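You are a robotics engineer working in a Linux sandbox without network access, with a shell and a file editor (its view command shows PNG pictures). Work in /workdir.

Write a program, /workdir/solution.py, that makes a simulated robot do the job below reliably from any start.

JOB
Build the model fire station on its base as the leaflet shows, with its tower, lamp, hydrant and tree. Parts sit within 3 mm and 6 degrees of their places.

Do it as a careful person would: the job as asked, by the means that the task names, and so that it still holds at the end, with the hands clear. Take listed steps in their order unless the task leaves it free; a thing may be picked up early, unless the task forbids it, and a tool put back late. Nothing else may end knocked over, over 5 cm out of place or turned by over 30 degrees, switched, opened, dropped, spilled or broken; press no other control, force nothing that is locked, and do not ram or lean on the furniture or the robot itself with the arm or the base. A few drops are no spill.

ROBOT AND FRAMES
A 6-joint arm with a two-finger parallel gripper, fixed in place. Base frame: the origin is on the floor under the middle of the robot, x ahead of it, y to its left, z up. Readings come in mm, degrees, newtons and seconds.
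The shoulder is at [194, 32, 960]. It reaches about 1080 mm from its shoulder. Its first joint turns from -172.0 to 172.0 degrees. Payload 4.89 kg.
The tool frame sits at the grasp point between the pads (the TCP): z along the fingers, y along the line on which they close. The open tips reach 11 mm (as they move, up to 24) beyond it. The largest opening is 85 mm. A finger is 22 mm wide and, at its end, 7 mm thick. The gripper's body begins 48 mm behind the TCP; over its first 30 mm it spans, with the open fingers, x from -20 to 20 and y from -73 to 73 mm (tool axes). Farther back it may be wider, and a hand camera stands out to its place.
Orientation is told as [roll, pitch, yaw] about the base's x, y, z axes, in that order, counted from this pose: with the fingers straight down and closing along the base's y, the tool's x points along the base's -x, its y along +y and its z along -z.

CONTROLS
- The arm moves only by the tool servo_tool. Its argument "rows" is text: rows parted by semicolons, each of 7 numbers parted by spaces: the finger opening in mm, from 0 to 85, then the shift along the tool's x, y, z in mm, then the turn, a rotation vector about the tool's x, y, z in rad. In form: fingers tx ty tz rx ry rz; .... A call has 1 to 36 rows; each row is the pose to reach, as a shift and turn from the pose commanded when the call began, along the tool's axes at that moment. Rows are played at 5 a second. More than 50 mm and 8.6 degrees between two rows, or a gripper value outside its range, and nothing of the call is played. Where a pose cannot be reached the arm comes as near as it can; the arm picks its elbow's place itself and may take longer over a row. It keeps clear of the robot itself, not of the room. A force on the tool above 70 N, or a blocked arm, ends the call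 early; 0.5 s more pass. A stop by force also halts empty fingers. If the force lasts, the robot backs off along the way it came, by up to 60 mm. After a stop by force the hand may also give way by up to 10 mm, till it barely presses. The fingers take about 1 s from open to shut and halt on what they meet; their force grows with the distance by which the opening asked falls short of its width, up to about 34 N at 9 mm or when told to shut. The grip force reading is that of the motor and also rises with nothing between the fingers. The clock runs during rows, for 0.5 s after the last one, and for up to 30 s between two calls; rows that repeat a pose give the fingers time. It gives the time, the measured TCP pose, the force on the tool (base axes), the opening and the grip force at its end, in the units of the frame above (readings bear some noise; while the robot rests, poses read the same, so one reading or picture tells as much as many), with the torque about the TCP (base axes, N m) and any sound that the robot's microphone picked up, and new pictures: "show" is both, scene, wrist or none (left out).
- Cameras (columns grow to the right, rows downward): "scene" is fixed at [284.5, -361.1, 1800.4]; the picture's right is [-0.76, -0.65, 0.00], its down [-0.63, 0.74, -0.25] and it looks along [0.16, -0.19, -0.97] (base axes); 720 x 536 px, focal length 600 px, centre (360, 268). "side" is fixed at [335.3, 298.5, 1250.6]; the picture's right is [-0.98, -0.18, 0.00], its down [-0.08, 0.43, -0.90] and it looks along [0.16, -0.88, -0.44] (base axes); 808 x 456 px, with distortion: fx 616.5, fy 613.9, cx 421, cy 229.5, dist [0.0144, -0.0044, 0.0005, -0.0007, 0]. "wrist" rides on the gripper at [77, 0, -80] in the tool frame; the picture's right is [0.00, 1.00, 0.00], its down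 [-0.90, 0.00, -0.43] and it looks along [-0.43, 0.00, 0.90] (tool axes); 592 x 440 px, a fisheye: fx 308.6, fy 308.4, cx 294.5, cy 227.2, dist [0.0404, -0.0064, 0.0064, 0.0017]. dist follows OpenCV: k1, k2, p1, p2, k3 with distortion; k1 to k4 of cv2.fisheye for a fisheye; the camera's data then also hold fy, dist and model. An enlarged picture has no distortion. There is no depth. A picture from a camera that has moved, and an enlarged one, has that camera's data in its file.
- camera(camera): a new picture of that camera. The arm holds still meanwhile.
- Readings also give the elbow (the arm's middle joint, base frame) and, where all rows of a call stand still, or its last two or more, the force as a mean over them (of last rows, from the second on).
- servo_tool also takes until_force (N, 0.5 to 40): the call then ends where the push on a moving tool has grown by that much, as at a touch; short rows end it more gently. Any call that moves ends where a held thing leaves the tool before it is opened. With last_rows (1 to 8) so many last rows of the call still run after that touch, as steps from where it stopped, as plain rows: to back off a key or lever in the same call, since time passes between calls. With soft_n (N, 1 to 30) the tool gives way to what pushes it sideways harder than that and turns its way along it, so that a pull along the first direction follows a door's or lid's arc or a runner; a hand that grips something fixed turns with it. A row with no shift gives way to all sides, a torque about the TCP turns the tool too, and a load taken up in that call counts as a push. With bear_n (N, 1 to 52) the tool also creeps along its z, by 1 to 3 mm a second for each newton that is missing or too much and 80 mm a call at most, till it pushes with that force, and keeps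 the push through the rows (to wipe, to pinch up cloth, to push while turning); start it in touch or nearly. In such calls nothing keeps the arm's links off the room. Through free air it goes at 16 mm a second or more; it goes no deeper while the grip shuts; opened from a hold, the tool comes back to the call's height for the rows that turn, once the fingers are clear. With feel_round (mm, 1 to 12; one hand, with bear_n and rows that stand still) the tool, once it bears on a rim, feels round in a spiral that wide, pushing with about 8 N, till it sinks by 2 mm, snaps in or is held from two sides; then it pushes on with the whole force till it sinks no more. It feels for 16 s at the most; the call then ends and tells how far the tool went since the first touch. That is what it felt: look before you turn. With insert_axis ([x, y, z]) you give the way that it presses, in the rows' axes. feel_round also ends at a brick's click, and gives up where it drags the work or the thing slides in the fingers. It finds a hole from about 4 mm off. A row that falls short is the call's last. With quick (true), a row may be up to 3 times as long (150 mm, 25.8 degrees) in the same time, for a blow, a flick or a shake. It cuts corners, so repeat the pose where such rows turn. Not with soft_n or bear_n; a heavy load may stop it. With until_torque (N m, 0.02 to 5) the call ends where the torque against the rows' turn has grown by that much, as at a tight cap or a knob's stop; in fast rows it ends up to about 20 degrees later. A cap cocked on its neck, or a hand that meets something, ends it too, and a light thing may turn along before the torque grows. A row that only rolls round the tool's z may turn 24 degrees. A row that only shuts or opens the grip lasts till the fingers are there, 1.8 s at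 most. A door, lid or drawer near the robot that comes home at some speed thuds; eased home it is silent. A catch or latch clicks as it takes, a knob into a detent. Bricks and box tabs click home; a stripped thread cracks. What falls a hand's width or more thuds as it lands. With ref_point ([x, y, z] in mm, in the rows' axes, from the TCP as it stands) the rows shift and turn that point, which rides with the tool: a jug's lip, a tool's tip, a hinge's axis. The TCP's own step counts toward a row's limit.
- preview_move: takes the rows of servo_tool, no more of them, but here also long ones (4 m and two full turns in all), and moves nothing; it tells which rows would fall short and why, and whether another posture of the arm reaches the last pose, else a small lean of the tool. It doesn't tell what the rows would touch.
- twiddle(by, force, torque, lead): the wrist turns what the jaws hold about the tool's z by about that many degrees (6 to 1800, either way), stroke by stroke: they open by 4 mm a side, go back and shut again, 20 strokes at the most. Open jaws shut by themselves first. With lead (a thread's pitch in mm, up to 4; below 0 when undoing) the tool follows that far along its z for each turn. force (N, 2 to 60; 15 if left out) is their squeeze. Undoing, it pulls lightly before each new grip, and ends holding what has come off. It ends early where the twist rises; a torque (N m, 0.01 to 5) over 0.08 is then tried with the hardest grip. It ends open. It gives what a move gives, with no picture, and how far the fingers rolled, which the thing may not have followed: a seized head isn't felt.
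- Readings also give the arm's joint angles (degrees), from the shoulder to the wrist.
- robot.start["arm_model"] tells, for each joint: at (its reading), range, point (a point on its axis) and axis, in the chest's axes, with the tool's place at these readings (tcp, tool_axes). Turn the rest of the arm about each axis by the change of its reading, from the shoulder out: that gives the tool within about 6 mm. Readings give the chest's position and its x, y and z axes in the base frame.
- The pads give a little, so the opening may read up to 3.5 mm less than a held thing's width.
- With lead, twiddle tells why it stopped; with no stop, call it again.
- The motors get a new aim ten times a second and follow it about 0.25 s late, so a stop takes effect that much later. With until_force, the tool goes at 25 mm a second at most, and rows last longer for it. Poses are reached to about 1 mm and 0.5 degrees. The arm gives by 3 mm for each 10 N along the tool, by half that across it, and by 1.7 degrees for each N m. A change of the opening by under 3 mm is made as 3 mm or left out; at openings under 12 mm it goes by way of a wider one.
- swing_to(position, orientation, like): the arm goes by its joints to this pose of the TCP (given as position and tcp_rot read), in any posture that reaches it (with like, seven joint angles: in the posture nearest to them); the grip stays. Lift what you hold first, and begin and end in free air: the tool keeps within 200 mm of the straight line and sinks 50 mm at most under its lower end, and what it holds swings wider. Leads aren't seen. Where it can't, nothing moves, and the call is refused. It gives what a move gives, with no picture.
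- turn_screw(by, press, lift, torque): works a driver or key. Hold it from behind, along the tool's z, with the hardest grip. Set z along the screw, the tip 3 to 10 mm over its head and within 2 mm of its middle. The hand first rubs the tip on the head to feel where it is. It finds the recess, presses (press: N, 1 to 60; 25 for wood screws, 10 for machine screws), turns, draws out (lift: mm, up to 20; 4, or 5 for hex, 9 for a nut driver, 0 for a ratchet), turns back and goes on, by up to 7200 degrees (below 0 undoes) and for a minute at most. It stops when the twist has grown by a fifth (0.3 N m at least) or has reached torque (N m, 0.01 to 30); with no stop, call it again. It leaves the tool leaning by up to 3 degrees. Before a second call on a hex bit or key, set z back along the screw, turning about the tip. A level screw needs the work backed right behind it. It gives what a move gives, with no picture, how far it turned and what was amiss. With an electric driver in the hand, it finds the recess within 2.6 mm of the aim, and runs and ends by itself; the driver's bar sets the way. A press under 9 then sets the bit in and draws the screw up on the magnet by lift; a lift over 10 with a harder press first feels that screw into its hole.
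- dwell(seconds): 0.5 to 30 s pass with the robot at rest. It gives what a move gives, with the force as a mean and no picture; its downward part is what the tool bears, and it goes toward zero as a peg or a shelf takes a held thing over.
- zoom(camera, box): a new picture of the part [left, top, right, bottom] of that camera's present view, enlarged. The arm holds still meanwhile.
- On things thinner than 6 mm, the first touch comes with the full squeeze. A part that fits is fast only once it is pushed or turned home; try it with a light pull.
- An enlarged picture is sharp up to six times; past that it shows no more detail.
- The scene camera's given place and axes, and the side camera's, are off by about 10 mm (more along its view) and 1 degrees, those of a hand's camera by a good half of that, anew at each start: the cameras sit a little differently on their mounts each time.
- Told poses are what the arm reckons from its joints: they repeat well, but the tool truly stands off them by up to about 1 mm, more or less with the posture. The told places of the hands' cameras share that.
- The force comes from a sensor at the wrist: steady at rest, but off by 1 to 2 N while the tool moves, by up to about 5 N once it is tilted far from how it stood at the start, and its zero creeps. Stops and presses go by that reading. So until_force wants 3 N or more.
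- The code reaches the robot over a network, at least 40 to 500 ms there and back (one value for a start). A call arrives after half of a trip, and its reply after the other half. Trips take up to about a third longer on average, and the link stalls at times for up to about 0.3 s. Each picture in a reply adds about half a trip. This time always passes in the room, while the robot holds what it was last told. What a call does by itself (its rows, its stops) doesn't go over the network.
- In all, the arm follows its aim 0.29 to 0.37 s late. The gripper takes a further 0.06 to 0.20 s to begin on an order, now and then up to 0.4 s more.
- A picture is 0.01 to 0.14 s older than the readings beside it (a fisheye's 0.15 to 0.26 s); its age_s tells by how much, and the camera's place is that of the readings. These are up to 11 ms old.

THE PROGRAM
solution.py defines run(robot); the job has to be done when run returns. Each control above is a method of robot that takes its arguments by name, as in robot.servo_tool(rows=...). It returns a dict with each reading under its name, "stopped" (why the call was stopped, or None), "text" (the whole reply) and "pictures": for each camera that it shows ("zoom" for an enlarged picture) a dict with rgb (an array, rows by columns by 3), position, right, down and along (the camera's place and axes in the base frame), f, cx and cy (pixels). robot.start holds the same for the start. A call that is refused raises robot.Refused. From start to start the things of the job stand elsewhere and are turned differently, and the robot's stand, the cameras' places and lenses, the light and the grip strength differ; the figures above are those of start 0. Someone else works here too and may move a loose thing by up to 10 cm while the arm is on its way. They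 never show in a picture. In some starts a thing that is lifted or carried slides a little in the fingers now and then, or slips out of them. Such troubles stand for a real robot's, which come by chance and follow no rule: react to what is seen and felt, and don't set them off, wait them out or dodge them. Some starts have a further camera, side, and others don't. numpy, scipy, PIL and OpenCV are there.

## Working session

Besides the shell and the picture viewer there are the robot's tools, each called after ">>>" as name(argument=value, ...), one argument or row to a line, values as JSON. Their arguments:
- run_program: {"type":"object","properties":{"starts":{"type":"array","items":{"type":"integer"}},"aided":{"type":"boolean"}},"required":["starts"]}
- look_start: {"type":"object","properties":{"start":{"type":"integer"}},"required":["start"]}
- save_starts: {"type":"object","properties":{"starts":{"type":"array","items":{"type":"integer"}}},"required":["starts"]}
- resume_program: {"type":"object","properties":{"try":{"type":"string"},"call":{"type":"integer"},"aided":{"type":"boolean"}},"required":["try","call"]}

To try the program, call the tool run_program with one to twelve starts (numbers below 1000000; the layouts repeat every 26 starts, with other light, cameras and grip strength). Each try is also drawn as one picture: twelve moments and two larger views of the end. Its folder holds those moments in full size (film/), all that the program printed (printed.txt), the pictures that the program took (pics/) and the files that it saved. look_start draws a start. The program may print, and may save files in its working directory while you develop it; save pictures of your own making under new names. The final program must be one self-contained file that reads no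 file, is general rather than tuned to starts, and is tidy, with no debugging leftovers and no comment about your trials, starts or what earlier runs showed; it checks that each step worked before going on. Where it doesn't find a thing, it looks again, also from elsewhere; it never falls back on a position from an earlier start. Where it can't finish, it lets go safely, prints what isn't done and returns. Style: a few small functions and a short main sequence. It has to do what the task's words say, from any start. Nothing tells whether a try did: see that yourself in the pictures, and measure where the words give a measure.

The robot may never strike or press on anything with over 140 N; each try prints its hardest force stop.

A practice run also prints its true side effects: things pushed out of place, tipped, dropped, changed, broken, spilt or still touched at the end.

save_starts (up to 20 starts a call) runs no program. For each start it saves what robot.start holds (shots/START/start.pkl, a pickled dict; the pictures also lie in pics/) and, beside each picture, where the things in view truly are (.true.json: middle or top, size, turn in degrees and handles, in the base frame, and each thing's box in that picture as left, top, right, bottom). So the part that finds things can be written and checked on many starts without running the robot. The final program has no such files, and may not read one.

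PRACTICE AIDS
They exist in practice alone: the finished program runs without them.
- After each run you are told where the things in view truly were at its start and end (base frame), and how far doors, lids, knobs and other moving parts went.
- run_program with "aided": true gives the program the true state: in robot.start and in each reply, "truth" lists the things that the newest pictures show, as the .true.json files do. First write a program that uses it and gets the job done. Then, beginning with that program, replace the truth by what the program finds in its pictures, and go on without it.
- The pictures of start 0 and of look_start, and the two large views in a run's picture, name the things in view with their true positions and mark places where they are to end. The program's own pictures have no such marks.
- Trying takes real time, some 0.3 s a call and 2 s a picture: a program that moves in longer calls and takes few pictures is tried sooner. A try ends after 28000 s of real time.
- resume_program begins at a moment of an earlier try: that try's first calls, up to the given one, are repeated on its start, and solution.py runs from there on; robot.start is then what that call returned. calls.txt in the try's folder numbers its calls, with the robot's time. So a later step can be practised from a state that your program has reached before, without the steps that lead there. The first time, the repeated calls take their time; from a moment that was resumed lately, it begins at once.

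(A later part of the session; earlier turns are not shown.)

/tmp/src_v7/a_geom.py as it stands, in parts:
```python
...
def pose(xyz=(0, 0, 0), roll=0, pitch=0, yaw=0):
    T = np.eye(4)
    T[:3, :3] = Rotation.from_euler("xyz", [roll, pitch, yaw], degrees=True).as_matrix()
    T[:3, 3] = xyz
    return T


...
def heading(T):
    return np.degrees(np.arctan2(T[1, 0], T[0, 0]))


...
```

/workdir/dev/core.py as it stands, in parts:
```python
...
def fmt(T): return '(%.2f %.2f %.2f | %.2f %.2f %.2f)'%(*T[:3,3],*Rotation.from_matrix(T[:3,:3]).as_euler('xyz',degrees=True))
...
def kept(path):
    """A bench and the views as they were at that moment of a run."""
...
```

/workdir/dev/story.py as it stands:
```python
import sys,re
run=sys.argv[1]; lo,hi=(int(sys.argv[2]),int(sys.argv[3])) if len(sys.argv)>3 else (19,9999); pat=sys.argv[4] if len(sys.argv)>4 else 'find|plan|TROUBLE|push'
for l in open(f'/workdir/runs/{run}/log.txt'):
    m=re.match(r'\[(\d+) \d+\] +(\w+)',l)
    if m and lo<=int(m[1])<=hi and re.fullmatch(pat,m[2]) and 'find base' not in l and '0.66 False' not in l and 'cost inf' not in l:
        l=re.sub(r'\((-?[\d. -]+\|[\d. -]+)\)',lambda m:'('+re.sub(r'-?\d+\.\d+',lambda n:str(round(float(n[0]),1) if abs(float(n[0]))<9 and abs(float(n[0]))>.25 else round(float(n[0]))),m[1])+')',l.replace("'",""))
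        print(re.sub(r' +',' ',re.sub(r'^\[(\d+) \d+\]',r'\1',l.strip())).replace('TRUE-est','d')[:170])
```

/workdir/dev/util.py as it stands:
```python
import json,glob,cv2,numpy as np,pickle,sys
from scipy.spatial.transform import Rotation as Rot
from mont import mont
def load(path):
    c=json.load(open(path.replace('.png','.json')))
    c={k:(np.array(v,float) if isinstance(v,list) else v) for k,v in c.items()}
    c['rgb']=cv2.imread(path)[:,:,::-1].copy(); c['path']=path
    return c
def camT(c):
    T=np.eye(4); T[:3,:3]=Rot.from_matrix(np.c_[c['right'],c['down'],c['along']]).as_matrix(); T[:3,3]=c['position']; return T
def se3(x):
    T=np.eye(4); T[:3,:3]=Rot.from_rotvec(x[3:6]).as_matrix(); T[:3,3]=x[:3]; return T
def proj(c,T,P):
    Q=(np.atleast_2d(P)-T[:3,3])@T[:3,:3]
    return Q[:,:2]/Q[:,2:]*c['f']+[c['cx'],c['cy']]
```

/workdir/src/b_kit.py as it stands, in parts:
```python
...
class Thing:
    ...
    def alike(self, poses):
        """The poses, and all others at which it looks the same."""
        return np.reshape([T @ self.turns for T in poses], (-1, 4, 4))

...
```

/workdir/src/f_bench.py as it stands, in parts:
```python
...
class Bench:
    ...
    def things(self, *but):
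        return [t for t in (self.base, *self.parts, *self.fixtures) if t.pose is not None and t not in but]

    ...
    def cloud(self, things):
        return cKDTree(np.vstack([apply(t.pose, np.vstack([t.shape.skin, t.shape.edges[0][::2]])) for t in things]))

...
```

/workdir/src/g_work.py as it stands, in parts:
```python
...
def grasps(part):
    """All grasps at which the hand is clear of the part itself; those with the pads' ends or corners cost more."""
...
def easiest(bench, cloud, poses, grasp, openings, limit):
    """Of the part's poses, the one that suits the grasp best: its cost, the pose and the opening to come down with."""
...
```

```bash
cd /workdir; grep -n "hydrant" runs/045_start328/log.txt | grep -v "cost inf" | cut -c1-170 | sed "s/'//g" | head -30; echo; grep "hydrant" runs/041_start302/log.txt | head -8 | cut -c1-170| sed "s/'//g"; ls runs/045_start328/*.pkl | xargs -n1 basename | xargs; grep board runs/045_start328/log.txt | tail -1;  python3 dev/rep.py runs/045_start3{22,23,24,26,27,30,31,32,33} | grep -v "cost inf\|RODE\|known" | cut -c1-170
```

```text
52:[26 71] find hydrant 6 0.66 False
70:[26 71] find hydrant 6 0.55 False
90:[26 71] find hydrant 6 0.54 ((418.78 -292.54 746.49 | 91.00 -0.00 -90.59), TRUE-est [-1.3 -0.5 -0.3] tilt 89)
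265:[366 900] find hydrant 2 0.74 ((417.57 -292.80 744.64 | 87.40 2.68 -91.21), TRUE-est [-0.1 -0.4  1. ] tilt 89)
267:[370 913] find hydrant 4 0.75 ((417.61 -292.53 745.87 | 91.00 -0.00 -90.15), TRUE-est [-0.1 -0.5  0.3] tilt 89)
273:[370 913] push hydrant ((404.58 -275.83 777.03 | -171.54 12.03 155.41), array([ 42., -74.,   0.]))
278:[380 958] find hydrant 2 0.68 ((417.90 -292.97 746.50 | 91.00 -0.00 -88.98), TRUE-est [ 0.6 -0.9 -0.4] tilt 89)
280:[384 970] find hydrant 4 0.71 ((418.25 -293.06 745.72 | 91.00 -0.00 -89.00), TRUE-est [ 0.2 -0.8  0.4] tilt 89)
286:[384 970] push hydrant ((395.56 -275.61 775.63 | 168.02 -10.15 99.84), array([ 44., -73.,   0.]))
291:[394 1014] find hydrant 2 0.69 ((418.30 -289.43 746.57 | 91.00 -0.00 -88.05), TRUE-est [ 0.2 -0.3 -0.4] tilt 89)
293:[398 1026] find hydrant 4 0.71 ((418.69 -289.53 745.85 | 91.00 -0.00 -87.55), TRUE-est [-0.2 -0.1  0.3] tilt 89)
299:[398 1026] push hydrant ((397.88 -270.90 773.83 | -171.85 -1.53 -16.03), array([ 46., -72.,   0.]))
304:[408 1072] find hydrant 2 0.75 ((417.87 -292.11 745.23 | 85.62 -2.83 -90.45), TRUE-est [-0.4  0.   0.1] tilt 89)
306:[412 1083] find hydrant 4 0.83 ((417.57 -292.24 745.62 | 91.00 -0.00 -90.70), TRUE-est [-0.1  0.1  0.5] tilt 89)
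312:[412 1083] push hydrant ((400.23 -273.07 775.41 | 171.39 11.57 73.87), array([ 42., -74.,   0.]))
314:[423 1133] find hydrant 2 0.72 ((418.28 -292.42 744.89 | 85.32 -1.48 -86.60), TRUE-est [ 0.2 -0.1  0.4] tilt 89)
316:[428 1148] find hydrant 4 0.82 ((418.30 -292.54 745.51 | 91.00 0.00 -87.95), TRUE-est [ 0.2 -0.2  0.6] tilt 89)
322:[428 1148] push hydrant ((397.65 -269.14 775.57 | -167.17 -6.42 162.10), array([ 62., -58.,   0.]))
323:[434 1185] TROUBLE the hydrant does not stay in its place []
353:[455 1266] stock hydrant 0.19 1.00
359:[455 1266] find hydrant 6 0.66 False
364:[455 1266] find hydrant 6 0.55 False
384:[455 1266] find hydrant 6 0.51 ((419.40 -291.94 746.57 | 91.00 -0.00 -86.10), TRUE-est [-0.9 -0.5 -0.4] tilt 89)
441:[493 1390] find hydrant 2 0.79 ((418.03 -292.95 745.06 | 88.84 1.09 -88.51), TRUE-est [0.5 0.2 0.8] tilt 89)
443:[497 1401] find hydrant 4 0.83 ((418.17 -292.91 745.85 | 91.00 -0.00 -88.91), TRUE-est [0.3 0.1 0.3] tilt 89)
449:[497 1401] push hydrant ((395.54 -274.43 776.41 | 171.88 12.61 113.53), array([ 44., -73.,   0.]))
454:[507 1450] find hydrant 2 0.71 ((417.67 -287.10 746.56 | 91.00 -0.00 -83.41), TRUE-est [-0.2  0.1 -0.4] tilt 89)
456:[511 1462] find hydrant 4 0.73 ((418.03 -287.01 745.83 | 91.00 -0.00 -82.50), TRUE-est [-0.6  0.1  0.3] tilt 89)
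462:[511 1462] push hydrant ((400.05 -267.26 775.61 | 170.57 12.31 68.02), array([ 52., -67.,   0.]))
464:[521 1504] find hydrant 2 0.74 ((417.45 -288.88 744.89 | 85.69 -2.27 -82.51), TRUE-est [-0.  -0.   0.5] tilt 89)

[21 53] find hydrant 4 0.66 False
[21 53] find hydrant 4 0.58 ((418.00 -292.62 743.38 | 84.20 -1.59 -88.82), TRUE-est [-0.5 -0.2  1.8] tilt 89)
[361 898] find hydrant 2 0.66 ((417.26 -293.13 745.55 | 91.00 0.00 -90.48), TRUE-est [0.2 0.1 0.6] tilt 89)
[365 910] find hydrant 4 0.71 ((417.21 -292.89 745.27 | 91.00 -0.00 -90.71), TRUE-est [ 0.3 -0.2  0.9] tilt 89)
[365 910] plan hydrant cost inf None
[365 910] plan hydrant cost inf None
[365 910] plan hydrant cost 9.3 ((-18.53 0.00 21.54 | 180.00 38.00 180.00), 36, (479.74 -546.54 753.14 | 0.00 0.00 -75.00))
[370 937] measure hydrant (-0.01 -0.23 -0.06 | -0.03 -0.01 -0.00) 0.90 TRUE-est [ 0.3 -0.2  0.9] tilt 89
k0026.pkl k0307.pkl k0370.pkl k0384.pkl k0398.pkl k0412.pkl k0428.pkl k0455.pkl k0475.pkl k0497.pkl k0511.pkl k0526.pkl k0540.pkl k0554.pkl k0581.pkl k0629.pkl k0661.pkl
[26 71] board (589.20 -346.61 748.10 | 0.00 0.00 -90.03) TRUE-est [-0.2 -0.4  5.4] tilt 0
== runs/045_start322
   [27 71] calibrated (-3.56 -1.70 9.76 | -0.53 0.56 -0.04) 1.0005519572027122 base (494.14 -512.79 748.21 | -0.02 -0.07 -90.00) 0.08 0.41
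   [106 290] hold 6.0 -0.07 -0.07 -0.05 | 0.04 0.00 -0.16 q0.78; 0.39 -0.25 8.84 | -0.02 0.23 0.06 q0.88; TRUE-est [  0.2   1.1 -15.1] tilt 0
   [118 307]   lower 80.5 (-0.84 0.04 88.43 | 0.11 0.34 0.07) [ 0.3 -0.3  1. ] 6.0 [stopped in row 4: the force on the tool ]
   [120 309] hold 6.0 -0.14 -0.03 -0.05 | -0.07 -0.01 0.04 q0.78; TRUE-est [ 1.5  1.2 -6.2] tilt 2
   [127 318]   lower 80.5 (-0.18 -0.57 88.79 | 0.02 -0.13 -0.05) [ 0.3 -0.2  1. ] 6.0 [stopped in row 3: the force on the tool ]
   [129 319] hold 6.0 -0.02 -0.08 -0.00 | 0.03 -0.12 -0.01 q0.92; TRUE-est [ 1.2  0.7 -6.5] tilt 1
   [137 337]   lower 4 (-0.51 -0.64 5.33 | -0.26 0.16 -0.03) [ 3.2 -1.4  2.4] 6.0 []
   [138 338]   lower -6 (-0.66 -0.60 5.32 | -0.20 0.24 0.02) [1.  0.  1.2] 6.0 [stopped in row 4: the force on the tool ]
   [202 469] hold 6.0 0.14 -0.13 0.06 | -0.13 0.02 -0.03 q0.72; 0.13 -0.10 3.71 | -0.14 -2.85 0.04 q0.83; TRUE-est [-0.   0.3 -4.4] tilt 3
   [359 810] hold 34.0 0.12 -0.13 0.08 | -0.05 -0.02 0.00 q0.45; -0.60 0.04 19.90 | 0.05 0.19 0.00 q0.87; TRUE-est [ -0.1  -0.5 -20.4] tilt 0
   [389 868] TROUBLE the arm was stopped on its way, or lost what it held [stopped in row 10: the held thing left t]
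   [441 998] hold 40.0 -0.01 0.01 0.03 | 0.08 -0.02 -0.07 q0.86; TRUE-est [ 0.  -0.2 -4.9] tilt 0
   call 389 ['stopped in row 10: the held thing left the tool; the commanded pose is now the measured on']
== runs/045_start323
   [261 638] measure tower (-0.01 0.19 0.17 | 0.01 -0.07 0.08) 0.97 TRUE-est [-1.5 -1.3  1.2] tilt 0
   [284 695] measure belfry (0.13 -0.70 0.00 | -0.00 0.00 0.00) 0.07 TRUE-est [ 3.3 49.5  0.5] tilt 0
   [284 695] TROUBLE the belfry is not where it was []
   [301 739] stock belfry 0.20 1.00
   [410 988] measure hydrant (-0.26 -0.30 0.13 | -0.06 0.18 -0.02) 0.89 TRUE-est [-1.7 -1.4  0.2] tilt 0
== runs/045_start324
   [496 1180] find base 6 0.54 ((550.31 -447.90 747.07 | -0.00 -0.00 -89.93), TRUE-est [-1.3  0.9  1.3] tilt 0)
== runs/045_start326
   [26 71] find lamp 6 0.55 False
   [26 71] find lamp 6 0.51 ((360.53 -528.01 739.91 | 0.00 0.00 58.28), TRUE-est [-0.5  1.  -0.3] tilt 0)
   [42 134] TROUBLE the arm was stopped on its way, or lost what it held [stopped in row 6: the held thing left th]
   [107 314] hold 6.1 0.04 -0.03 0.02 | -0.09 0.08 0.18 q0.76; -0.10 0.10 2.60 | -0.07 -0.38 0.11 q0.86; TRUE-est [-1.1  0.1 -1.2] tilt 0
   [195 514] hold 6.1 0.04 0.35 0.02 | -0.15 0.00 0.12 q0.45; TRUE-est [-0.6 22.9 -8.7] tilt 47
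   [203 528]   lower 4 (1.42 0.33 65.10 | -0.05 -0.17 0.01) [-0.1 -1.4 -0.2] 6.1 [stopped in row 10: the force on the tool]
   [204 530]   lower 4 (5.47 0.47 61.09 | 0.06 -0.73 0.01) [-0.2 -1.3  0.7] 6.1 [stopped in row 11: the force on the tool]
   [206 533] hold 6.1 0.03 0.03 0.02 | -0.13 0.00 0.01 q0.45; TRUE-est [-0.6 23.3 -8.8] tilt 47
   [211 542]   lower 4 (1.68 0.17 64.88 | 0.20 -0.38 -0.12) [ 0.7 -2.2  0.8] 6.1 [stopped in row 10: the force on the tool]
   [212 544]   lower 4 (3.35 0.13 62.91 | 0.13 -0.55 -0.17) [ 0.1 -0.5  1.1] 6.1 [stopped in row 9: the force on the tool ]
   [214 546] hold 6.1 0.01 0.04 -0.00 | -0.18 -0.01 0.01 q0.45; TRUE-est [-0.3 22.6 -9. ] tilt 47
   [221 559]   lower 4 (0.28 0.17 65.78 | 0.18 -0.29 -0.05) [ 0.4 -1.9  0.6] 6.1 [stopped in row 9: the force on the tool ]
   [222 561]   lower 4 (1.20 0.20 64.97 | 0.11 -0.43 -0.06) [-0.1 -0.8 -0.4] 6.1 [stopped in row 8: the force on the tool ]
   [224 563] hold 6.1 0.01 -0.06 -0.00 | -0.10 -0.01 -0.04 q0.45; TRUE-est [ -0.3  22.4 -11. ] tilt 44
   [230 574]   lower 4 (2.50 0.68 60.90 | -0.20 -0.06 0.02) [-0.4 -2.   1.8] 6.1 [stopped in row 11: the force on the tool]
   [231 576]   lower 4 (3.25 0.86 60.50 | 0.14 0.06 -0.04) [-0.4 -0.6  1. ] 6.1 [stopped in row 7: the force on the tool ]
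   [233 578] hold 6.1 -0.10 0.03 -0.08 | -0.13 0.06 0.00 q0.46; TRUE-est [ -0.8  18.  -12.2] tilt 35
   [238 588]   lower 4 (1.60 -0.24 61.95 | 0.18 -0.42 -0.15) [ 0.8 -0.8  0.7] 6.1 [stopped in row 11: the force on the tool]
   [239 590]   lower 4 (1.83 -0.35 61.57 | 0.34 -0.44 -0.16) [ 0.3 -0.5  0.3] 6.1 [stopped in row 8: the force on the tool ]
   [241 592] hold 6.1 -0.07 0.02 -0.06 | -0.15 0.06 -0.01 q0.50; TRUE-est [ -0.8  18.3 -12.8] tilt 35
   [247 603]   lower 4 (1.48 0.93 61.81 | 0.10 -0.07 -0.08) [-0.3 -1.9  1. ] 6.1 [stopped in row 10: the force on the tool]
   [248 605]   lower 4 (1.52 1.57 61.73 | 0.34 -0.14 -0.05) [ 0.1 -0.7  0.6] 6.1 [stopped in row 8: the force on the tool ]
   [252 619] hold 6.1 -0.18 -0.18 -0.17 | 0.06 0.12 -0.09 q0.48; TRUE-est [ -1.3  18.8 -12.7] tilt 35
   [255 622] hold 6.1 -0.09 -0.02 -0.07 | 0.02 0.09 -0.03 q0.54; TRUE-est [ -0.3  18.5 -12.1] tilt 36
   [258 626] hold 6.1 -0.06 -0.06 -0.06 | -0.02 0.06 -0.04 q0.46; TRUE-est [ -0.2  18.8 -12.3] tilt 35
   [261 629] hold 6.1 -0.06 0.02 -0.06 | 0.05 0.05 -0.01 q0.50; TRUE-est [ -1.   18.5 -12.3] tilt 35
   [264 632] hold 6.1 -0.03 -0.03 -0.04 | 0.04 0.03 -0.04 q0.49; TRUE-est [ -0.4  18.6 -12.2] tilt 35
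   [267 636] hold 6.1 -0.02 0.07 -0.03 | 0.01 0.03 0.01 q0.47; TRUE-est [ -0.9  19.6 -12.3] tilt 36
   [269 639] TROUBLE the right door does not go down onto its place []
   [292 728] find base 4 0.54 ((597.47 -347.39 748.07 | -0.00 -0.00 -89.91), TRUE-est [-0.5  0.4  0.3] tilt 0)
   [310 796] hold 6.1 -0.04 -0.12 0.01 | -0.14 -0.00 -0.03 q0.53; -0.85 -0.05 10.18 | -0.14 -0.16 0.05 q0.81; TRUE-est [ -0.1   2.7 -12.3] tilt 0
   [317 813]   lower -6 (-0.44 0.01 2.29 | -0.07 -0.13 0.08) [-0.2  0.1  0.4] 6.1 [stopped in row 6: the force on the tool ]
   [430 1053] hold 33.8 0.41 -0.08 0.47 | -0.01 -0.14 0.11 q0.82; 0.04 -0.02 1.89 | 0.03 -0.04 0.02 q0.88; TRUE-est [-0.2  0.4 -1.6] tilt 0
   [569 1395] stock left door 0.49 0.70
   call 42 ['stopped in row 6: the held thing left the tool; the commanded pose is now the measured one']
== runs/045_start327
   [461 1219] find belfry 2 0.52 ((641.99 -477.18 871.87 | -0.05 -0.02 -90.62), TRUE-est [-0.   0.2  0.7] tilt 0)
   [465 1237] find belfry 4 0.51 ((641.84 -477.25 871.81 | -0.34 0.10 -90.55), TRUE-est [0.1 0.3 0.8] tilt 0)
== runs/045_start330
   [226 519] measure base (0.00 -0.00 0.00 | 0.00 0.00 -0.00) 0.00 TRUE-est [ 0.8 -0.3  0.5] tilt 0
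   [445 1039] find belfry 4 0.52 ((539.86 -543.71 871.69 | -0.05 0.13 -90.22), TRUE-est [ 0.1 -0.2  0.9] tilt 0)
   [491 1146] find base 4 0.53 ((498.50 -451.73 747.75 | -0.00 0.00 -90.34), TRUE-est [ 0.5 -0.3  0.6] tilt 0)
== runs/045_start331
   [25 64] find roof 6 0.55 False
   [25 64] find roof 6 0.50 ((504.16 -926.16 747.54 | 0.00 0.00 -94.92), TRUE-est [0.8 0.2 1. ] tilt 0)
   [50 146]   lower -6 (0.31 0.11 3.90 | 0.09 -0.16 0.03) [ 0.1 -0.6  1.1] 5.9 [stopped in row 4: the force on the tool ]
   [225 550] measure roof (0.53 -0.49 0.01 | -0.00 0.01 0.04) 0.05 TRUE-est [24.7 55.4  0.8] tilt 0
   [225 550] TROUBLE the roof is not where it was []
   [238 578] find base 6 0.48 ((490.68 -577.13 747.39 | -0.00 -0.00 -89.87), TRUE-est [0.3 0.1 1. ] tilt 0)
   [242 605] find base 2 0.50 ((490.77 -577.28 747.42 | -0.00 -0.00 -89.88), TRUE-est [0.2 0.3 1. ] tilt 0)
   [246 623] find base 4 0.47 ((490.66 -577.29 747.68 | 0.00 -0.00 -89.89), TRUE-est [0.3 0.3 0.7] tilt 0)
   [246 623] stock roof 0.44 1.00
   [294 773] hold 38.0 0.01 0.00 0.01 | -0.04 -0.02 -0.00 q0.55; 0.18 -0.00 3.64 | -0.03 -0.07 -0.05 q0.86; TRUE-est [ 0.8 -0.6 -2. ] tilt 1
   [300 782]   lower -6 (-0.00 -0.35 9.59 | -0.07 -0.05 0.05) [ 0.1 -1.7  2.9] 38.0 [stopped in row 9: the force on the tool ]
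   [307 791]   lower -6 (0.12 0.31 9.52 | 0.06 -0.08 0.11) [-0.9 -1.6  2.7] 38.0 [stopped in row 8: the force on the tool ]
   [335 849] hold 33.7 -0.02 -0.02 0.00 | -0.07 0.00 0.05 q0.45; 0.08 0.01 4.27 | 0.07 0.05 -0.08 q0.78; TRUE-est [ 0.7 -0.1 -3.8] tilt 0
   [475 1163] find base 6 0.49 ((490.72 -577.09 747.52 | -0.00 -0.00 -89.81), TRUE-est [0.3 0.1 0.9] tilt 0)
   [483 1209] find base 4 0.54 ((490.91 -577.39 747.60 | 0.00 -0.00 -89.92), TRUE-est [0.1 0.4 0.8] tilt 0)
   [541 1344] find base 6 0.52 ((490.06 -577.22 747.49 | -0.00 0.00 -89.98), TRUE-est [0.9 0.2 0.9] tilt 0)
   [549 1393] find base 4 0.53 ((490.89 -577.29 747.67 | 0.00 -0.00 -89.92), TRUE-est [0.1 0.3 0.7] tilt 0)
== runs/045_start332
   [25 70] find left door 6 0.70 ((519.94 -246.05 747.31 | 0.00 -0.00 89.13), TRUE-est [0.1 2.1 0.8] tilt 0)
   [25 70] find roof 6 0.59 ((610.22 -760.11 747.61 | -0.00 0.00 101.39), TRUE-est [0.8 2.1 0.9] tilt 0)
   [25 70] find belfry 6 0.55 False
   [25 70] find belfry 6 0.51 ((360.33 -756.06 746.38 | -6.69 14.24 153.73), TRUE-est [0.7 1.  0.9] tilt 16)
   [43 146] hold 5.9 -0.09 0.15 0.01 | -0.17 -0.00 -0.21 q0.61; -0.35 0.08 16.47 | -0.16 0.06 -0.11 q0.87; TRUE-est [  0.3   1.5 -15.4] tilt 0
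   [256 649] measure tower (-0.54 0.18 0.42 | -0.40 0.06 -0.07) 0.93 TRUE-est [1.5 1.8 1.6] tilt 0
   [260 662] hold 38.1 0.01 -0.05 0.03 | -0.21 -0.08 -0.01 q0.58; 0.23 -0.06 4.27 | -0.20 -0.25 -0.02 q0.85; TRUE-est [ 0.2  0.6 -3.4] tilt 1
   [265 671]   lower -6 (0.40 0.36 9.17 | -0.10 -0.02 -0.11) [ 0.2 -1.   0.9] 38.1 [stopped in row 10: the force on the tool]
   [433 1068] find base 6 0.58 ((597.65 -446.96 747.31 | -0.00 -0.00 -90.62), TRUE-est [0.3 2.  1.1] tilt 0)
   [437 1098] find base 2 0.53 ((598.05 -446.97 747.85 | -0.00 0.00 -90.58), TRUE-est [-0.   2.   0.5] tilt 0)
   [449 1162] find roof 4 0.52 ((621.71 -412.38 851.69 | 0.17 -0.39 -90.60), TRUE-est [0.3 1.3 0.8] tilt 0)
   [465 1226] find belfry 2 0.64 ((638.27 -540.14 871.07 | 0.10 -1.05 -91.09), TRUE-est [0.8 1.8 1.5] tilt 0)
   [507 1334] find base 6 0.51 ((597.86 -447.19 747.04 | 0.00 -0.00 -90.57), TRUE-est [0.1 2.2 1.4] tilt 0)
== runs/045_start333
   [488 1274] find base 6 0.54 ((482.60 -429.17 748.19 | -0.00 -0.00 -89.41), TRUE-est [0.4 0.2 0.2] tilt 0)
   [492 1305] find base 2 0.50 ((482.57 -429.18 748.13 | -0.00 -0.00 -89.55), TRUE-est [0.4 0.2 0.3] tilt 0)
```

```bash
cd /workdir/dev; cat > t23.py <<'E'
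from core import *
for f in sys.argv[2:]:
    b,by,views,d=kept('../runs/'+f); p=by[sys.argv[1]]; cloud=b.cloud(b.things(p)); goals=p.alike([p.on.pose@p.seat])
    print(f,'shoulder',b.arm.shoulder.round(),'seat',fmt(goals[0]))
    R=sorted(((*easiest(b,cloud,goals,g,[g.loose],99)[:2],g) for g in grasps(p)),key=first)
    print(len(R),[(round(c,1),round(g.cost,1),fmt(g.hold),round(heading(T))) for c,T,g in R if c<99][:8])
    R=sorted(((*easiest(b,cloud,p.alike([p.pose]),g,g.openings,99)[:2],g) for g in grasps(p)),key=first)
    print([(round(c,1),round(g.cost,1),fmt(g.hold)) for c,T,g in R if c<99][:3])
E
ls ../runs/041_start302/*.pkl | xargs -n1 basename | xargs; python3 t23.py hydrant 045_start328/k0370.pkl 041_start302/k0365.pkl | sed 's/np.float64//g'; python3 story.py 041_start302 365 430 'plan|lower'; ls -d ../runs/*_start{16,42,68,94,120,146,172,198,224,250,276} 2>/dev/null
```

```text
k0021.pkl k0300.pkl k0365.pkl k0460.pkl
045_start328/k0370.pkl shoulder [ 60.   0. 960.] seat (726.47 -326.88 768.16 | 0.04 -0.05 76.80)
240 [((2.0), 2.9, '(3.75 0.00 31.50 | 180.00 -30.00 180.00)', -28), ((2.7), 2.9, '(11.60 0.00 28.49 | 180.00 -12.00 180.00)', -28), ((3.8), 2.2, '(8.74 0.00 27.05 | 180.00 -12.00 180.00)', -28), ((3.8), 1.0, '(7.49 0.00 28.54 | 180.00 -22.00 180.00)', -28), ((4.1), 2.2, '(4.92 0.00 28.52 | 180.00 -30.00 180.00)', -28), ((4.4), 2.2, '(2.29 0.00 29.02 | 180.00 -22.00 180.00)', -28), ((5.0), 1.0, '(10.00 0.00 27.32 | 180.00 -30.00 180.00)', -43)]
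[((0.5), 2.9, '(20.50 0.00 17.50 | 0.00 -90.00 0.00)'), ((0.7), 2.9, '(-20.50 0.00 17.50 | -0.00 90.00 0.00)')]
041_start302/k0365.pkl shoulder [ 60.  -0. 960.] seat (726.58 -326.57 767.37 | 0.03 -0.04 76.97)
240 [((2.0), 2.9, '(3.75 0.00 31.50 | 180.00 -30.00 180.00)', -28), ((2.7), 2.9, '(11.60 0.00 28.49 | 180.00 -12.00 180.00)', -28), ((3.8), 2.2, '(8.74 0.00 27.05 | 180.00 -12.00 180.00)', -28), ((3.8), 1.0, '(7.49 0.00 28.54 | 180.00 -22.00 180.00)', -28), ((4.1), 2.2, '(4.92 0.00 28.52 | 180.00 -30.00 180.00)', -28), ((4.2), 2.2, '(2.29 0.00 29.02 | 180.00 -22.00 180.00)', -28), ((5.0), 1.0, '(10.00 0.00 27.32 | 180.00 -30.00 180.00)', -43)]
[((0.2), 2.9, '(20.50 0.00 17.50 | 0.00 -90.00 0.00)'), ((0.4), 2.9, '(-20.50 0.00 17.50 | -0.00 90.00 0.00)'), ((0.7), 2.9, '(21.61 0.00 13.07 | 0.00 -78.00 0.00)')]
365 plan hydrant cost 9.3 ((-19 0 22 | 180 38 180), 36, (480 -547 753 | 0 0 -75))
384 lower -6 (-0.6 -0.3 -1.8 | 0 0 0) [0.5 2.1 0.3] 12.4 [stopped in row 16: the force on the tool]
392 plan hydrant cost 6.8 ((7.5 0 29 | 180 -22 180), 36, (727 -327 767 | 0 0 -28))
411 lower -6 (0 0 0 | 0 0 0) [-0.4 0.5 1.1] 12.0 [stopped in row 14: the force on the tool]
420 plan lamp cost 0.1 ((0 0 66 | 180 0 180), 37, (690 -478 767 | 0 0 -43))
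../runs/015_start16
../runs/017_start16
../runs/020_start16
```

```bash
cd /workdir && ls && cat dev/conf.py && wc -l src/*.py && cat src/g_work.py
```

```text
__pycache__
dev
mk.sh
pics
runs
shots
solution.py
src
start0
DROP, SEED, RESUME, ONLY_SURVEY, ALARM = {}, 0, None, False, True
  159 src/a_geom.py
  157 src/b_kit.py
  144 src/c_arm.py
  240 src/d_vision.py
  347 src/f_bench.py
  303 src/g_work.py
   35 src/y_main.py
 1385 total


# ---------------------------------------------------------------- choosing a grasp

TILTS = [quarter + angle for quarter in (0, 90, 180, 270) for angle in (0, 12, 22, 30, 38, 45, 52, 60, 68, 78)]
PAD_SPOTS = (0, 4), (5, 5.5), (-5, 5.5), (7.5, 3.5), (-7.5, 3.5)   # off a pad's middle line, and back from its tip


class Grasp:
    """hold is the tool's pose in the part's axes, loose the opening at which the part is let go."""

    def __init__(self, frame, width, tilt, aside, past, cost):
        self.hold = frame @ pose(pitch=tilt) @ DOWN @ pose((aside, 0, past - tips(width)))
        self.width, self.loose, self.cost = width, min(width + 10, OPEN), cost
        self.openings = sorted({min(width + extra, OPEN) for extra in (24, 13, 8)}, reverse=True)


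@functools.lru_cache(None)
def grasps(part):
    """All grasps at which the hand is clear of the part itself; those with the pads' ends or corners cost more."""
    every = [Grasp(frame, width, tilt, aside, past, min(rank, 1) + (past != bite) + abs(aside) / 4 + 2 * (width > 80))
             for rank, (frame, width, bite) in enumerate(part.grips)
             for tilt in TILTS for aside, past in ((0, bite), *PAD_SPOTS)]
    points = np.vstack([part.shape.samples(300)[0], part.shape.corners])
    return [g for g in every if hand(g.width + 10).distance(apply(inv(g.hold), points)).min() > 1.2]


def backed(T, rise):
    """The tool's pose that much higher, along a way that keeps the gap between the fingers in its plane."""
    way = UP - T[2, 1] * T[:3, 1]
    return moved(T, rise * way / way[2])


def slant(tools):
    """The cost of the tool's lean at each of these poses."""
    angle = np.degrees(np.arccos(np.clip(-tools[:, 2, 2], -1, 1)))
    return np.where(angle < 70, angle / 20 + (angle / 50) ** 4 + 4 * abs(tools[:, 2, 1]), np.inf)


def tightness(bench, cloud, T, opening, width):
    """How tight it is for the hand to come down to T with that opening, to close to that width, and to see it."""
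    for shape in hand(opening), hand(width):
        points = apply(T, np.vstack([shape.corners, shape.edges[0]]))
        if (points[:, 2] - bench.ground(points, 3)).min() < .7:
            return np.inf
    least, sight = 5, np.linspace(bench.arm.mount[:3, 3], (0, 0, 15), 30)[:-4]
    for rise in (0, 20, 45, 75):
        least = min(least, bench.gap(backed(T, rise), opening, cloud)) if bench.arm.reaches(backed(T, rise / 2)) else 0
        if least < 1.2:
            return np.inf
    blind = any(cloud.query(apply(backed(T, rise), sight), distance_upper_bound=5)[0].min() < 5 for rise in (20, 35))
    return 5 - least + 3 * blind + abs(bench.arm.joints(T)[5]) / 400


def easiest(bench, cloud, poses, grasp, openings, limit):
    """Of the part's poses, the one that suits the grasp best: its cost, the pose and the opening to come down with."""
    best = np.inf, None, None
    for cost, T in sorted(zip(slant(poses @ grasp.hold), poses), key=first):
        for rank, opening in enumerate(openings):
            if cost + 1.5 * rank < min(limit, best[0] - .25):
                total = cost + 1.5 * rank + tightness(bench, cloud, T @ grasp.hold, opening, grasp.width)
                best = min(best, (total, T, opening), key=first)
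    return best


def plan(bench, part, goals):
    """The best grasp that suits the part both where it is and at one of the goals, these two poses as turned to suit
    it, and the opening to come down with; or None. The more tries a part has had, the more the choice varies."""
    cloud, best = bench.cloud(bench.things(part)), (np.inf, None)
    starts, goals = part.alike([part.pose]), part.alike(goals)
    choices = [(grasp.cost + RANDOM.uniform(0, part.tries), slant(starts @ grasp.hold).min(),
                slant(goals @ grasp.hold).min(initial=np.inf), grasp) for grasp in grasps(part)]
    for cost, here, there, grasp in sorted(choices, key=lambda choice: sum(choice[:3])):
        if cost + here + there < best[0] - .25:
            here, start, opening = easiest(bench, cloud, starts, grasp, grasp.openings, best[0] - cost - there)
            if cost + here + there < best[0]:
                there, goal, _ = easiest(bench, cloud, goals, grasp, [grasp.loose], best[0] - cost - here)
                best = min(best, (cost + here + there, (copy.copy(grasp), start, goal, opening)), key=first)
    log("plan", part.name, "cost %.1f" % best[0], best[1] and (fmt(best[1][0].hold), best[1][3], fmt(best[1][2])))  # DEV
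    return best[1]


def free_places(bench, part, rest):
    """Poses at which the part rests that way on the board, with room round it, nearby and in easy reach."""
    cloud, spots = bench.cloud(bench.things(part)), []
    points = apply(bench.board.pose, list(itertools.product(range(-380, 381, 20), range(-110, 111, 20), [0])))
    merit = (cloud.query(points + 30 * UP)[0].clip(0, 100) - norm(points - part.pose[:3, 3], axis=1) / 20
             - (abs(norm((points - bench.arm.shoulder)[:, :2], axis=1) - 580) - 100).clip(0) / 4)
    for point in points[np.argsort(-merit)]:
        if len(spots) < 6 and all(norm(point - spot) > 75 for spot in spots):
            spots.append(point)
    places = [part.laid(rest, spot, yaw) for spot in spots for yaw in range(0, 360 if lean(rest) else part.period, 45)]
    return [T for T in places if cloud.query(apply(T, part.shape.samples(400)[0]))[0].min() > 12]


def plan_stop(bench, part):
    """A plan to set the part down where other grasps take it on to its place, directly or by further stops."""
    def suits(grasp, poses):
        return easiest(bench, cloud, part.alike(poses), grasp, [grasp.loose], 8)[0] < 8

    cloud, goals, onward = bench.cloud(bench.things(part)), [part.on.pose @ part.seat], []
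    for rest in part.rests:
        onward += [grasp for grasp in grasps(part) if grasp not in onward and suits(grasp, goals)]
        goals = [T for T in free_places(bench, part, rest) if any(suits(grasp, [T]) for grasp in onward)]
        for rise in (0, 6) if part.shape.radius < 15 else (0,):   # the finger tips may reach below a tiny part
            chosen = plan(bench, part, [moved(T, rise * UP) for T in goals])
            if chosen:
                return chosen


def plan_clearing(bench, part):
    """A loose neighbour that keeps the hand from the part, and a plan to set it aside; or None."""
    cloud = bench.cloud([part])
    loose = [(cloud.query(other.corners())[0].min(), other) for other in bench.things(part) if not other.built]
    for distance, other in sorted(loose, key=first)[:3]:
        T, other.pose = other.pose, None
        helps = distance < 100 and (plan(bench, part, [part.on.pose @ part.seat]) or plan_stop(bench, part))
        other.pose = T
        if helps:
            bench.locate(other)
            for rest in other.rests:
                goals = [T for T in free_places(bench, other, rest) if cloud.query(T[:3, 3])[0] > 120]
                if chosen := plan(bench, other, goals):
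                    return other, chosen


def ways_out(bench, part, cloud):
    """Level shifts of the part, first those that meet nothing and end with much room on the board."""
    skin, middle, choices = apply(part.pose, part.shape.samples(400)[0]), apply(part.pose, part.shape.middle), []
    near = cloud.data[cloud.query_ball_point(middle, part.shape.radius + 120)]
    for yaw, length in itertools.product(heading(part.pose) + np.arange(0, 360, 15), (50, 85, 120)):
        shift = apply(pose(yaw=yaw), (length, 0, 0))
        met = sum(np.sum(part.shape.distance(apply(inv(part.pose), near - k * shift / 12)) < -1) for k in range(1, 13))
        room = min(45, cloud.query(skin + shift)[0].min()) - 200 * ~over(bench.board, BOARD, middle + shift, -30)
        choices.append((met - room + length / 8 + RANDOM.uniform(0, 3 * part.tries), shift))
    return [shift for cost, shift in sorted(choices, key=first) if cost < 120][:25]


def plan_push(bench, part):
    """Where the shut fingers come down beside the part, and the shift that pushes it free; or None."""
    cloud, skin = bench.cloud(bench.things(part)), apply(part.pose, part.shape.samples(600)[0])
    for shift, freedom in itertools.product(ways_out(bench, part, cloud), np.linspace(0, 1, 100) ** 2):
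        spot, way = skin.mean(0) + freedom * (RANDOM.choice(skin) - skin.mean(0)), unit(shift)
        T = pose(spot, *freedom * RANDOM.uniform(-40, 40, 2), RANDOM.uniform(0, 360)) @ DOWN @ pose((0, 0, -tips(0)))
        height = skin[:, 2].min() + 2 + freedom * RANDOM.uniform(0, 25)
        T = moved(T, (height - apply(T, hand(0).corners)[:, 2].min()) * UP)
        back = next(k for k in itertools.count(0, 4) if hand(0).distance(apply(inv(T), skin + k * way)).min() > 4)
        T = moved(T, -back * way)
        if back and all(tightness(bench, cloud, moved(T, k * shift / 8), 0, 0) < np.inf for k in range(9)):
            return T, shift


# ---------------------------------------------------------------- picking and placing

def measure(bench, thing, doubt):
    """Corrects a thing's pose by one more picture, from where the hand is."""
    view = bench.look(thing.corners())
    T, quality = fit(thing.shape, thing.pose, [view], bench.things(thing), doubt, 3)
    log("measure", thing.name, fmt(inv(thing.pose) @ T), "%.2f" % quality, off(thing))  # DEV
    shot(view, [thing], bench)  # DEV
    if 0 < quality < .4:   # at 0 it is hidden, and stays as it was known
        raise Trouble(f"the {thing.name} is not where it was")
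    bench.put(thing, T)


def measure_hold(bench, part, grasp):
    """Looks at the part in the fingers: it sits as it did, or it has slid, or it has swung between the pads too."""
    arm = bench.arm
    if not arm.holding:
        raise Trouble(f"the {part.name} slipped out of the fingers")
    part.pose, tilt = arm.tool @ inv(grasp.hold), np.degrees(np.arctan(arm.tool[2, 0] / arm.tool[2, 2]))
    pads = arm.tool @ pose((0, 0, tips(grasp.width) - 8), pitch=tilt)   # z is the way that a part slides
    views, others, fits = [bench.look(part.corners(), 20)], bench.things(part), []
    for cost, drop, slide, swing, reach in ((0, 0, .2, .2, 1), (.04, 3, 7, .3, 12), (.07, 3, 7, 6, 12),
                                            (.06, 18, 7, .3, 12), (.09, 18, 7, 6, 12)):
        T, quality = fit(part.shape, moved(part.pose, drop * pads[:3, 2]), views, others,
                         spread(.2 + slide / 15, .3, slide, .3, swing, .3), reach, pads)
        fits.append((max(quality, .45) - cost, T))
    log("hold", arm.width, *("%s %.2f" % (fmt(inv(pads) @ T @ inv(part.pose) @ pads), q) for q, T in fits), off(part))  # DEV
    part.pose = max(fits, key=first)[1]
    shot(views[0], [part], bench)  # DEV
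    grasp.hold = inv(part.pose) @ arm.tool


def pick(bench, part, grasp, opening):
    arm, T = bench.arm, part.pose @ grasp.hold
    arm.opening, rise = opening, part.corners()[:, 2].max() + 12 - apply(T, hand(opening).corners)[:, 2].min()
    bench.approach(backed(T, rise))
    measure(bench, part, spread(1, 1, .1, .1, .1, .3))
    T = part.pose @ grasp.hold
    arm.settle(backed(T, rise), lambda tool: 8 * abs((inv(T) @ tool)[1, 3]) / (opening - grasp.width))
    if not arm.slide(moved(arm.aim, (T - backed(T, rise))[:3, 3]), 3, until_force=6):
        raise Trouble(f"the fingers met something on the way down to the {part.name}")
    if not arm.clasp(grasp.width):
        arm.grip(opening)
        raise Trouble(f"the fingers did not close on the {part.name}")
    log("gripped", arm.width, arm.force, arm.squeeze)  # DEV
    measure(bench, part, spread(1, 1, .3, .5, .5, 1))
    grasp.hold = inv(part.pose) @ arm.tool
    arm.slide(moved(arm.aim, 20 * UP), 5)


def place(bench, part, grasp, support, seat, depth, low=False):
    """Lines the held part up over its seat on the support, eases it down that deep and lets go.
    Where it meets the peg's top or the slots' rims, it is lifted and tried again, then a little to each side."""
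    arm, heights = bench.arm, apply(seat, part.shape.corners)[:, 2]
    foot = part.shape.corners[heights < heights.min() + .5]

    def error(tool):
        misses = apply(tool @ inv(grasp.hold), foot) - apply(support.pose @ seat, foot) - aside
        return norm(misses[:, :2], axis=1).max() / .35

    def height():
        return (arm.tool @ inv(grasp.hold) - support.pose @ seat)[2, 3]

    def above(by):
        return moved(support.pose @ seat @ grasp.hold, by * UP + aside)

    def lower(to, step, force, **options):
        arm.slide(moved(arm.aim, (to - height()) * UP), step, until_force=force, show="wrist", **options)
        log("  lower", to, fmt(inv(support.pose @ seat) @ arm.tool @ inv(grasp.hold)), arm.force, arm.width, last())  # DEV
        return height()

    def goes_home():
        if not arm.slide(above(depth + 4), 4, until_force=5):
            return False
        arm.settle(above(depth + 4), error)
        log("  settled", fmt(inv(support.pose @ seat) @ arm.tool @ inv(grasp.hold)), arm.force)  # DEV
        if depth > 12 and lower(depth - 3.5, 1, 3.5) < depth - 2 and lower(4, 2.6, 8) > 6 and arm.holding:
            lower(4, 1, 10, soft_n=1)   # it binds in the slots, so the hand gives way to them
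            arm.aim = arm.tool
        return height() < 20 and lower(-6, .9, 5) < (20 if depth > 12 else 2.5)   # slots guide it the rest of the way

    part.pose, aside = None, 0
    bench.approach(above(depth + 24), [apply(inv(grasp.hold), part.shape.skin)], low)
    for x, y in (0, 0), (0, 0), (1.2, 0), (-1.2, 0), (0, 1), (0, -1):
        aside = apply(pose(yaw=heading(arm.aim)), (x, y, 0))
        measure_hold(bench, part, grasp)
        if support is not bench.board:
            measure(bench, support, spread(1, 1, .1, .02, .02, .3))
        if goes_home() and arm.holding:
            bench.robot.dwell(seconds=1.5)   # the arm comes to rest
            part.pose = moved(support.pose @ seat, UP * height() * (height() > 2.5))
            arm.grip(grasp.loose)
            arm.slide(moved(arm.aim, 45 * UP), 8, show="wrist")
            return
        arm.slide(moved(arm.aim, max(8, depth + 16 - height()) * UP), 6, show="wrist")
    raise Trouble(f"the {part.name} does not go down onto its place")


def carry(bench, part, chosen, support, depth):
    """Does what was planned; where the part cannot be placed, it is put back."""
    grasp, part.pose, goal, opening = chosen
    home, part.tries = inv(bench.board.pose) @ part.pose, part.tries + 1
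    low = bench.as_known((part.pose + goal)[:3, 3] / 2)
    pick(bench, part, grasp, opening)
    try:
        place(bench, part, grasp, support, inv(support.pose) @ goal, depth, low)
    except Trouble:
        part.pose = None
        if bench.arm.holding:
            place(bench, part, grasp, bench.board, home, 11)
        raise


def push(bench, part):
    chosen, part.tries = plan_push(bench, part), part.tries + 1
    log("push", part.name, chosen and (fmt(chosen[0]), chosen[1].round()))  # DEV
    if not chosen:
        raise Trouble(f"there is no way to get at the {part.name}")
    (start, shift), bench.arm.opening = chosen, 0
    bench.approach(backed(start, 75))
    if bench.arm.slide(start, 3, until_force=6):
        bench.arm.slide(moved(start, shift), 4, until_force=6)
        part.pose = moved(part.pose, .9 * (bench.arm.tool - start)[:3, 3])
        bench.arm.slide(moved(bench.arm.aim, -5 * unit(shift)), 3)


def advance(bench, part):
    """Takes a part to its place, or else a step nearer to that: to a stop, rid of a neighbour, or pushed free."""
    if chosen := plan(bench, part, [part.on.pose @ part.seat]):
        carry(bench, part, chosen, part.on, part.depth)
    elif chosen := plan_stop(bench, part):
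        carry(bench, part, chosen, bench.board, 4)
    elif clearing := plan_clearing(bench, part):
        carry(bench, *clearing, bench.board, 4)
    else:
        push(bench, part)


def put_in(bench, part):
    """Works on a part until a picture shows it in its place."""
    for _ in range(5):
        bench.locate(part)
        if not part.in_place(part.pose):
            advance(bench, part)
        if part.in_place(part.pose):
            measure(bench, part, spread(1, 1, .5, .5, .5, 2))
            part.built = part.in_place(part.pose)
        bench.withdraw()
        if part.built:
            return
    raise Trouble(f"the {part.name} does not stay in its place")
```

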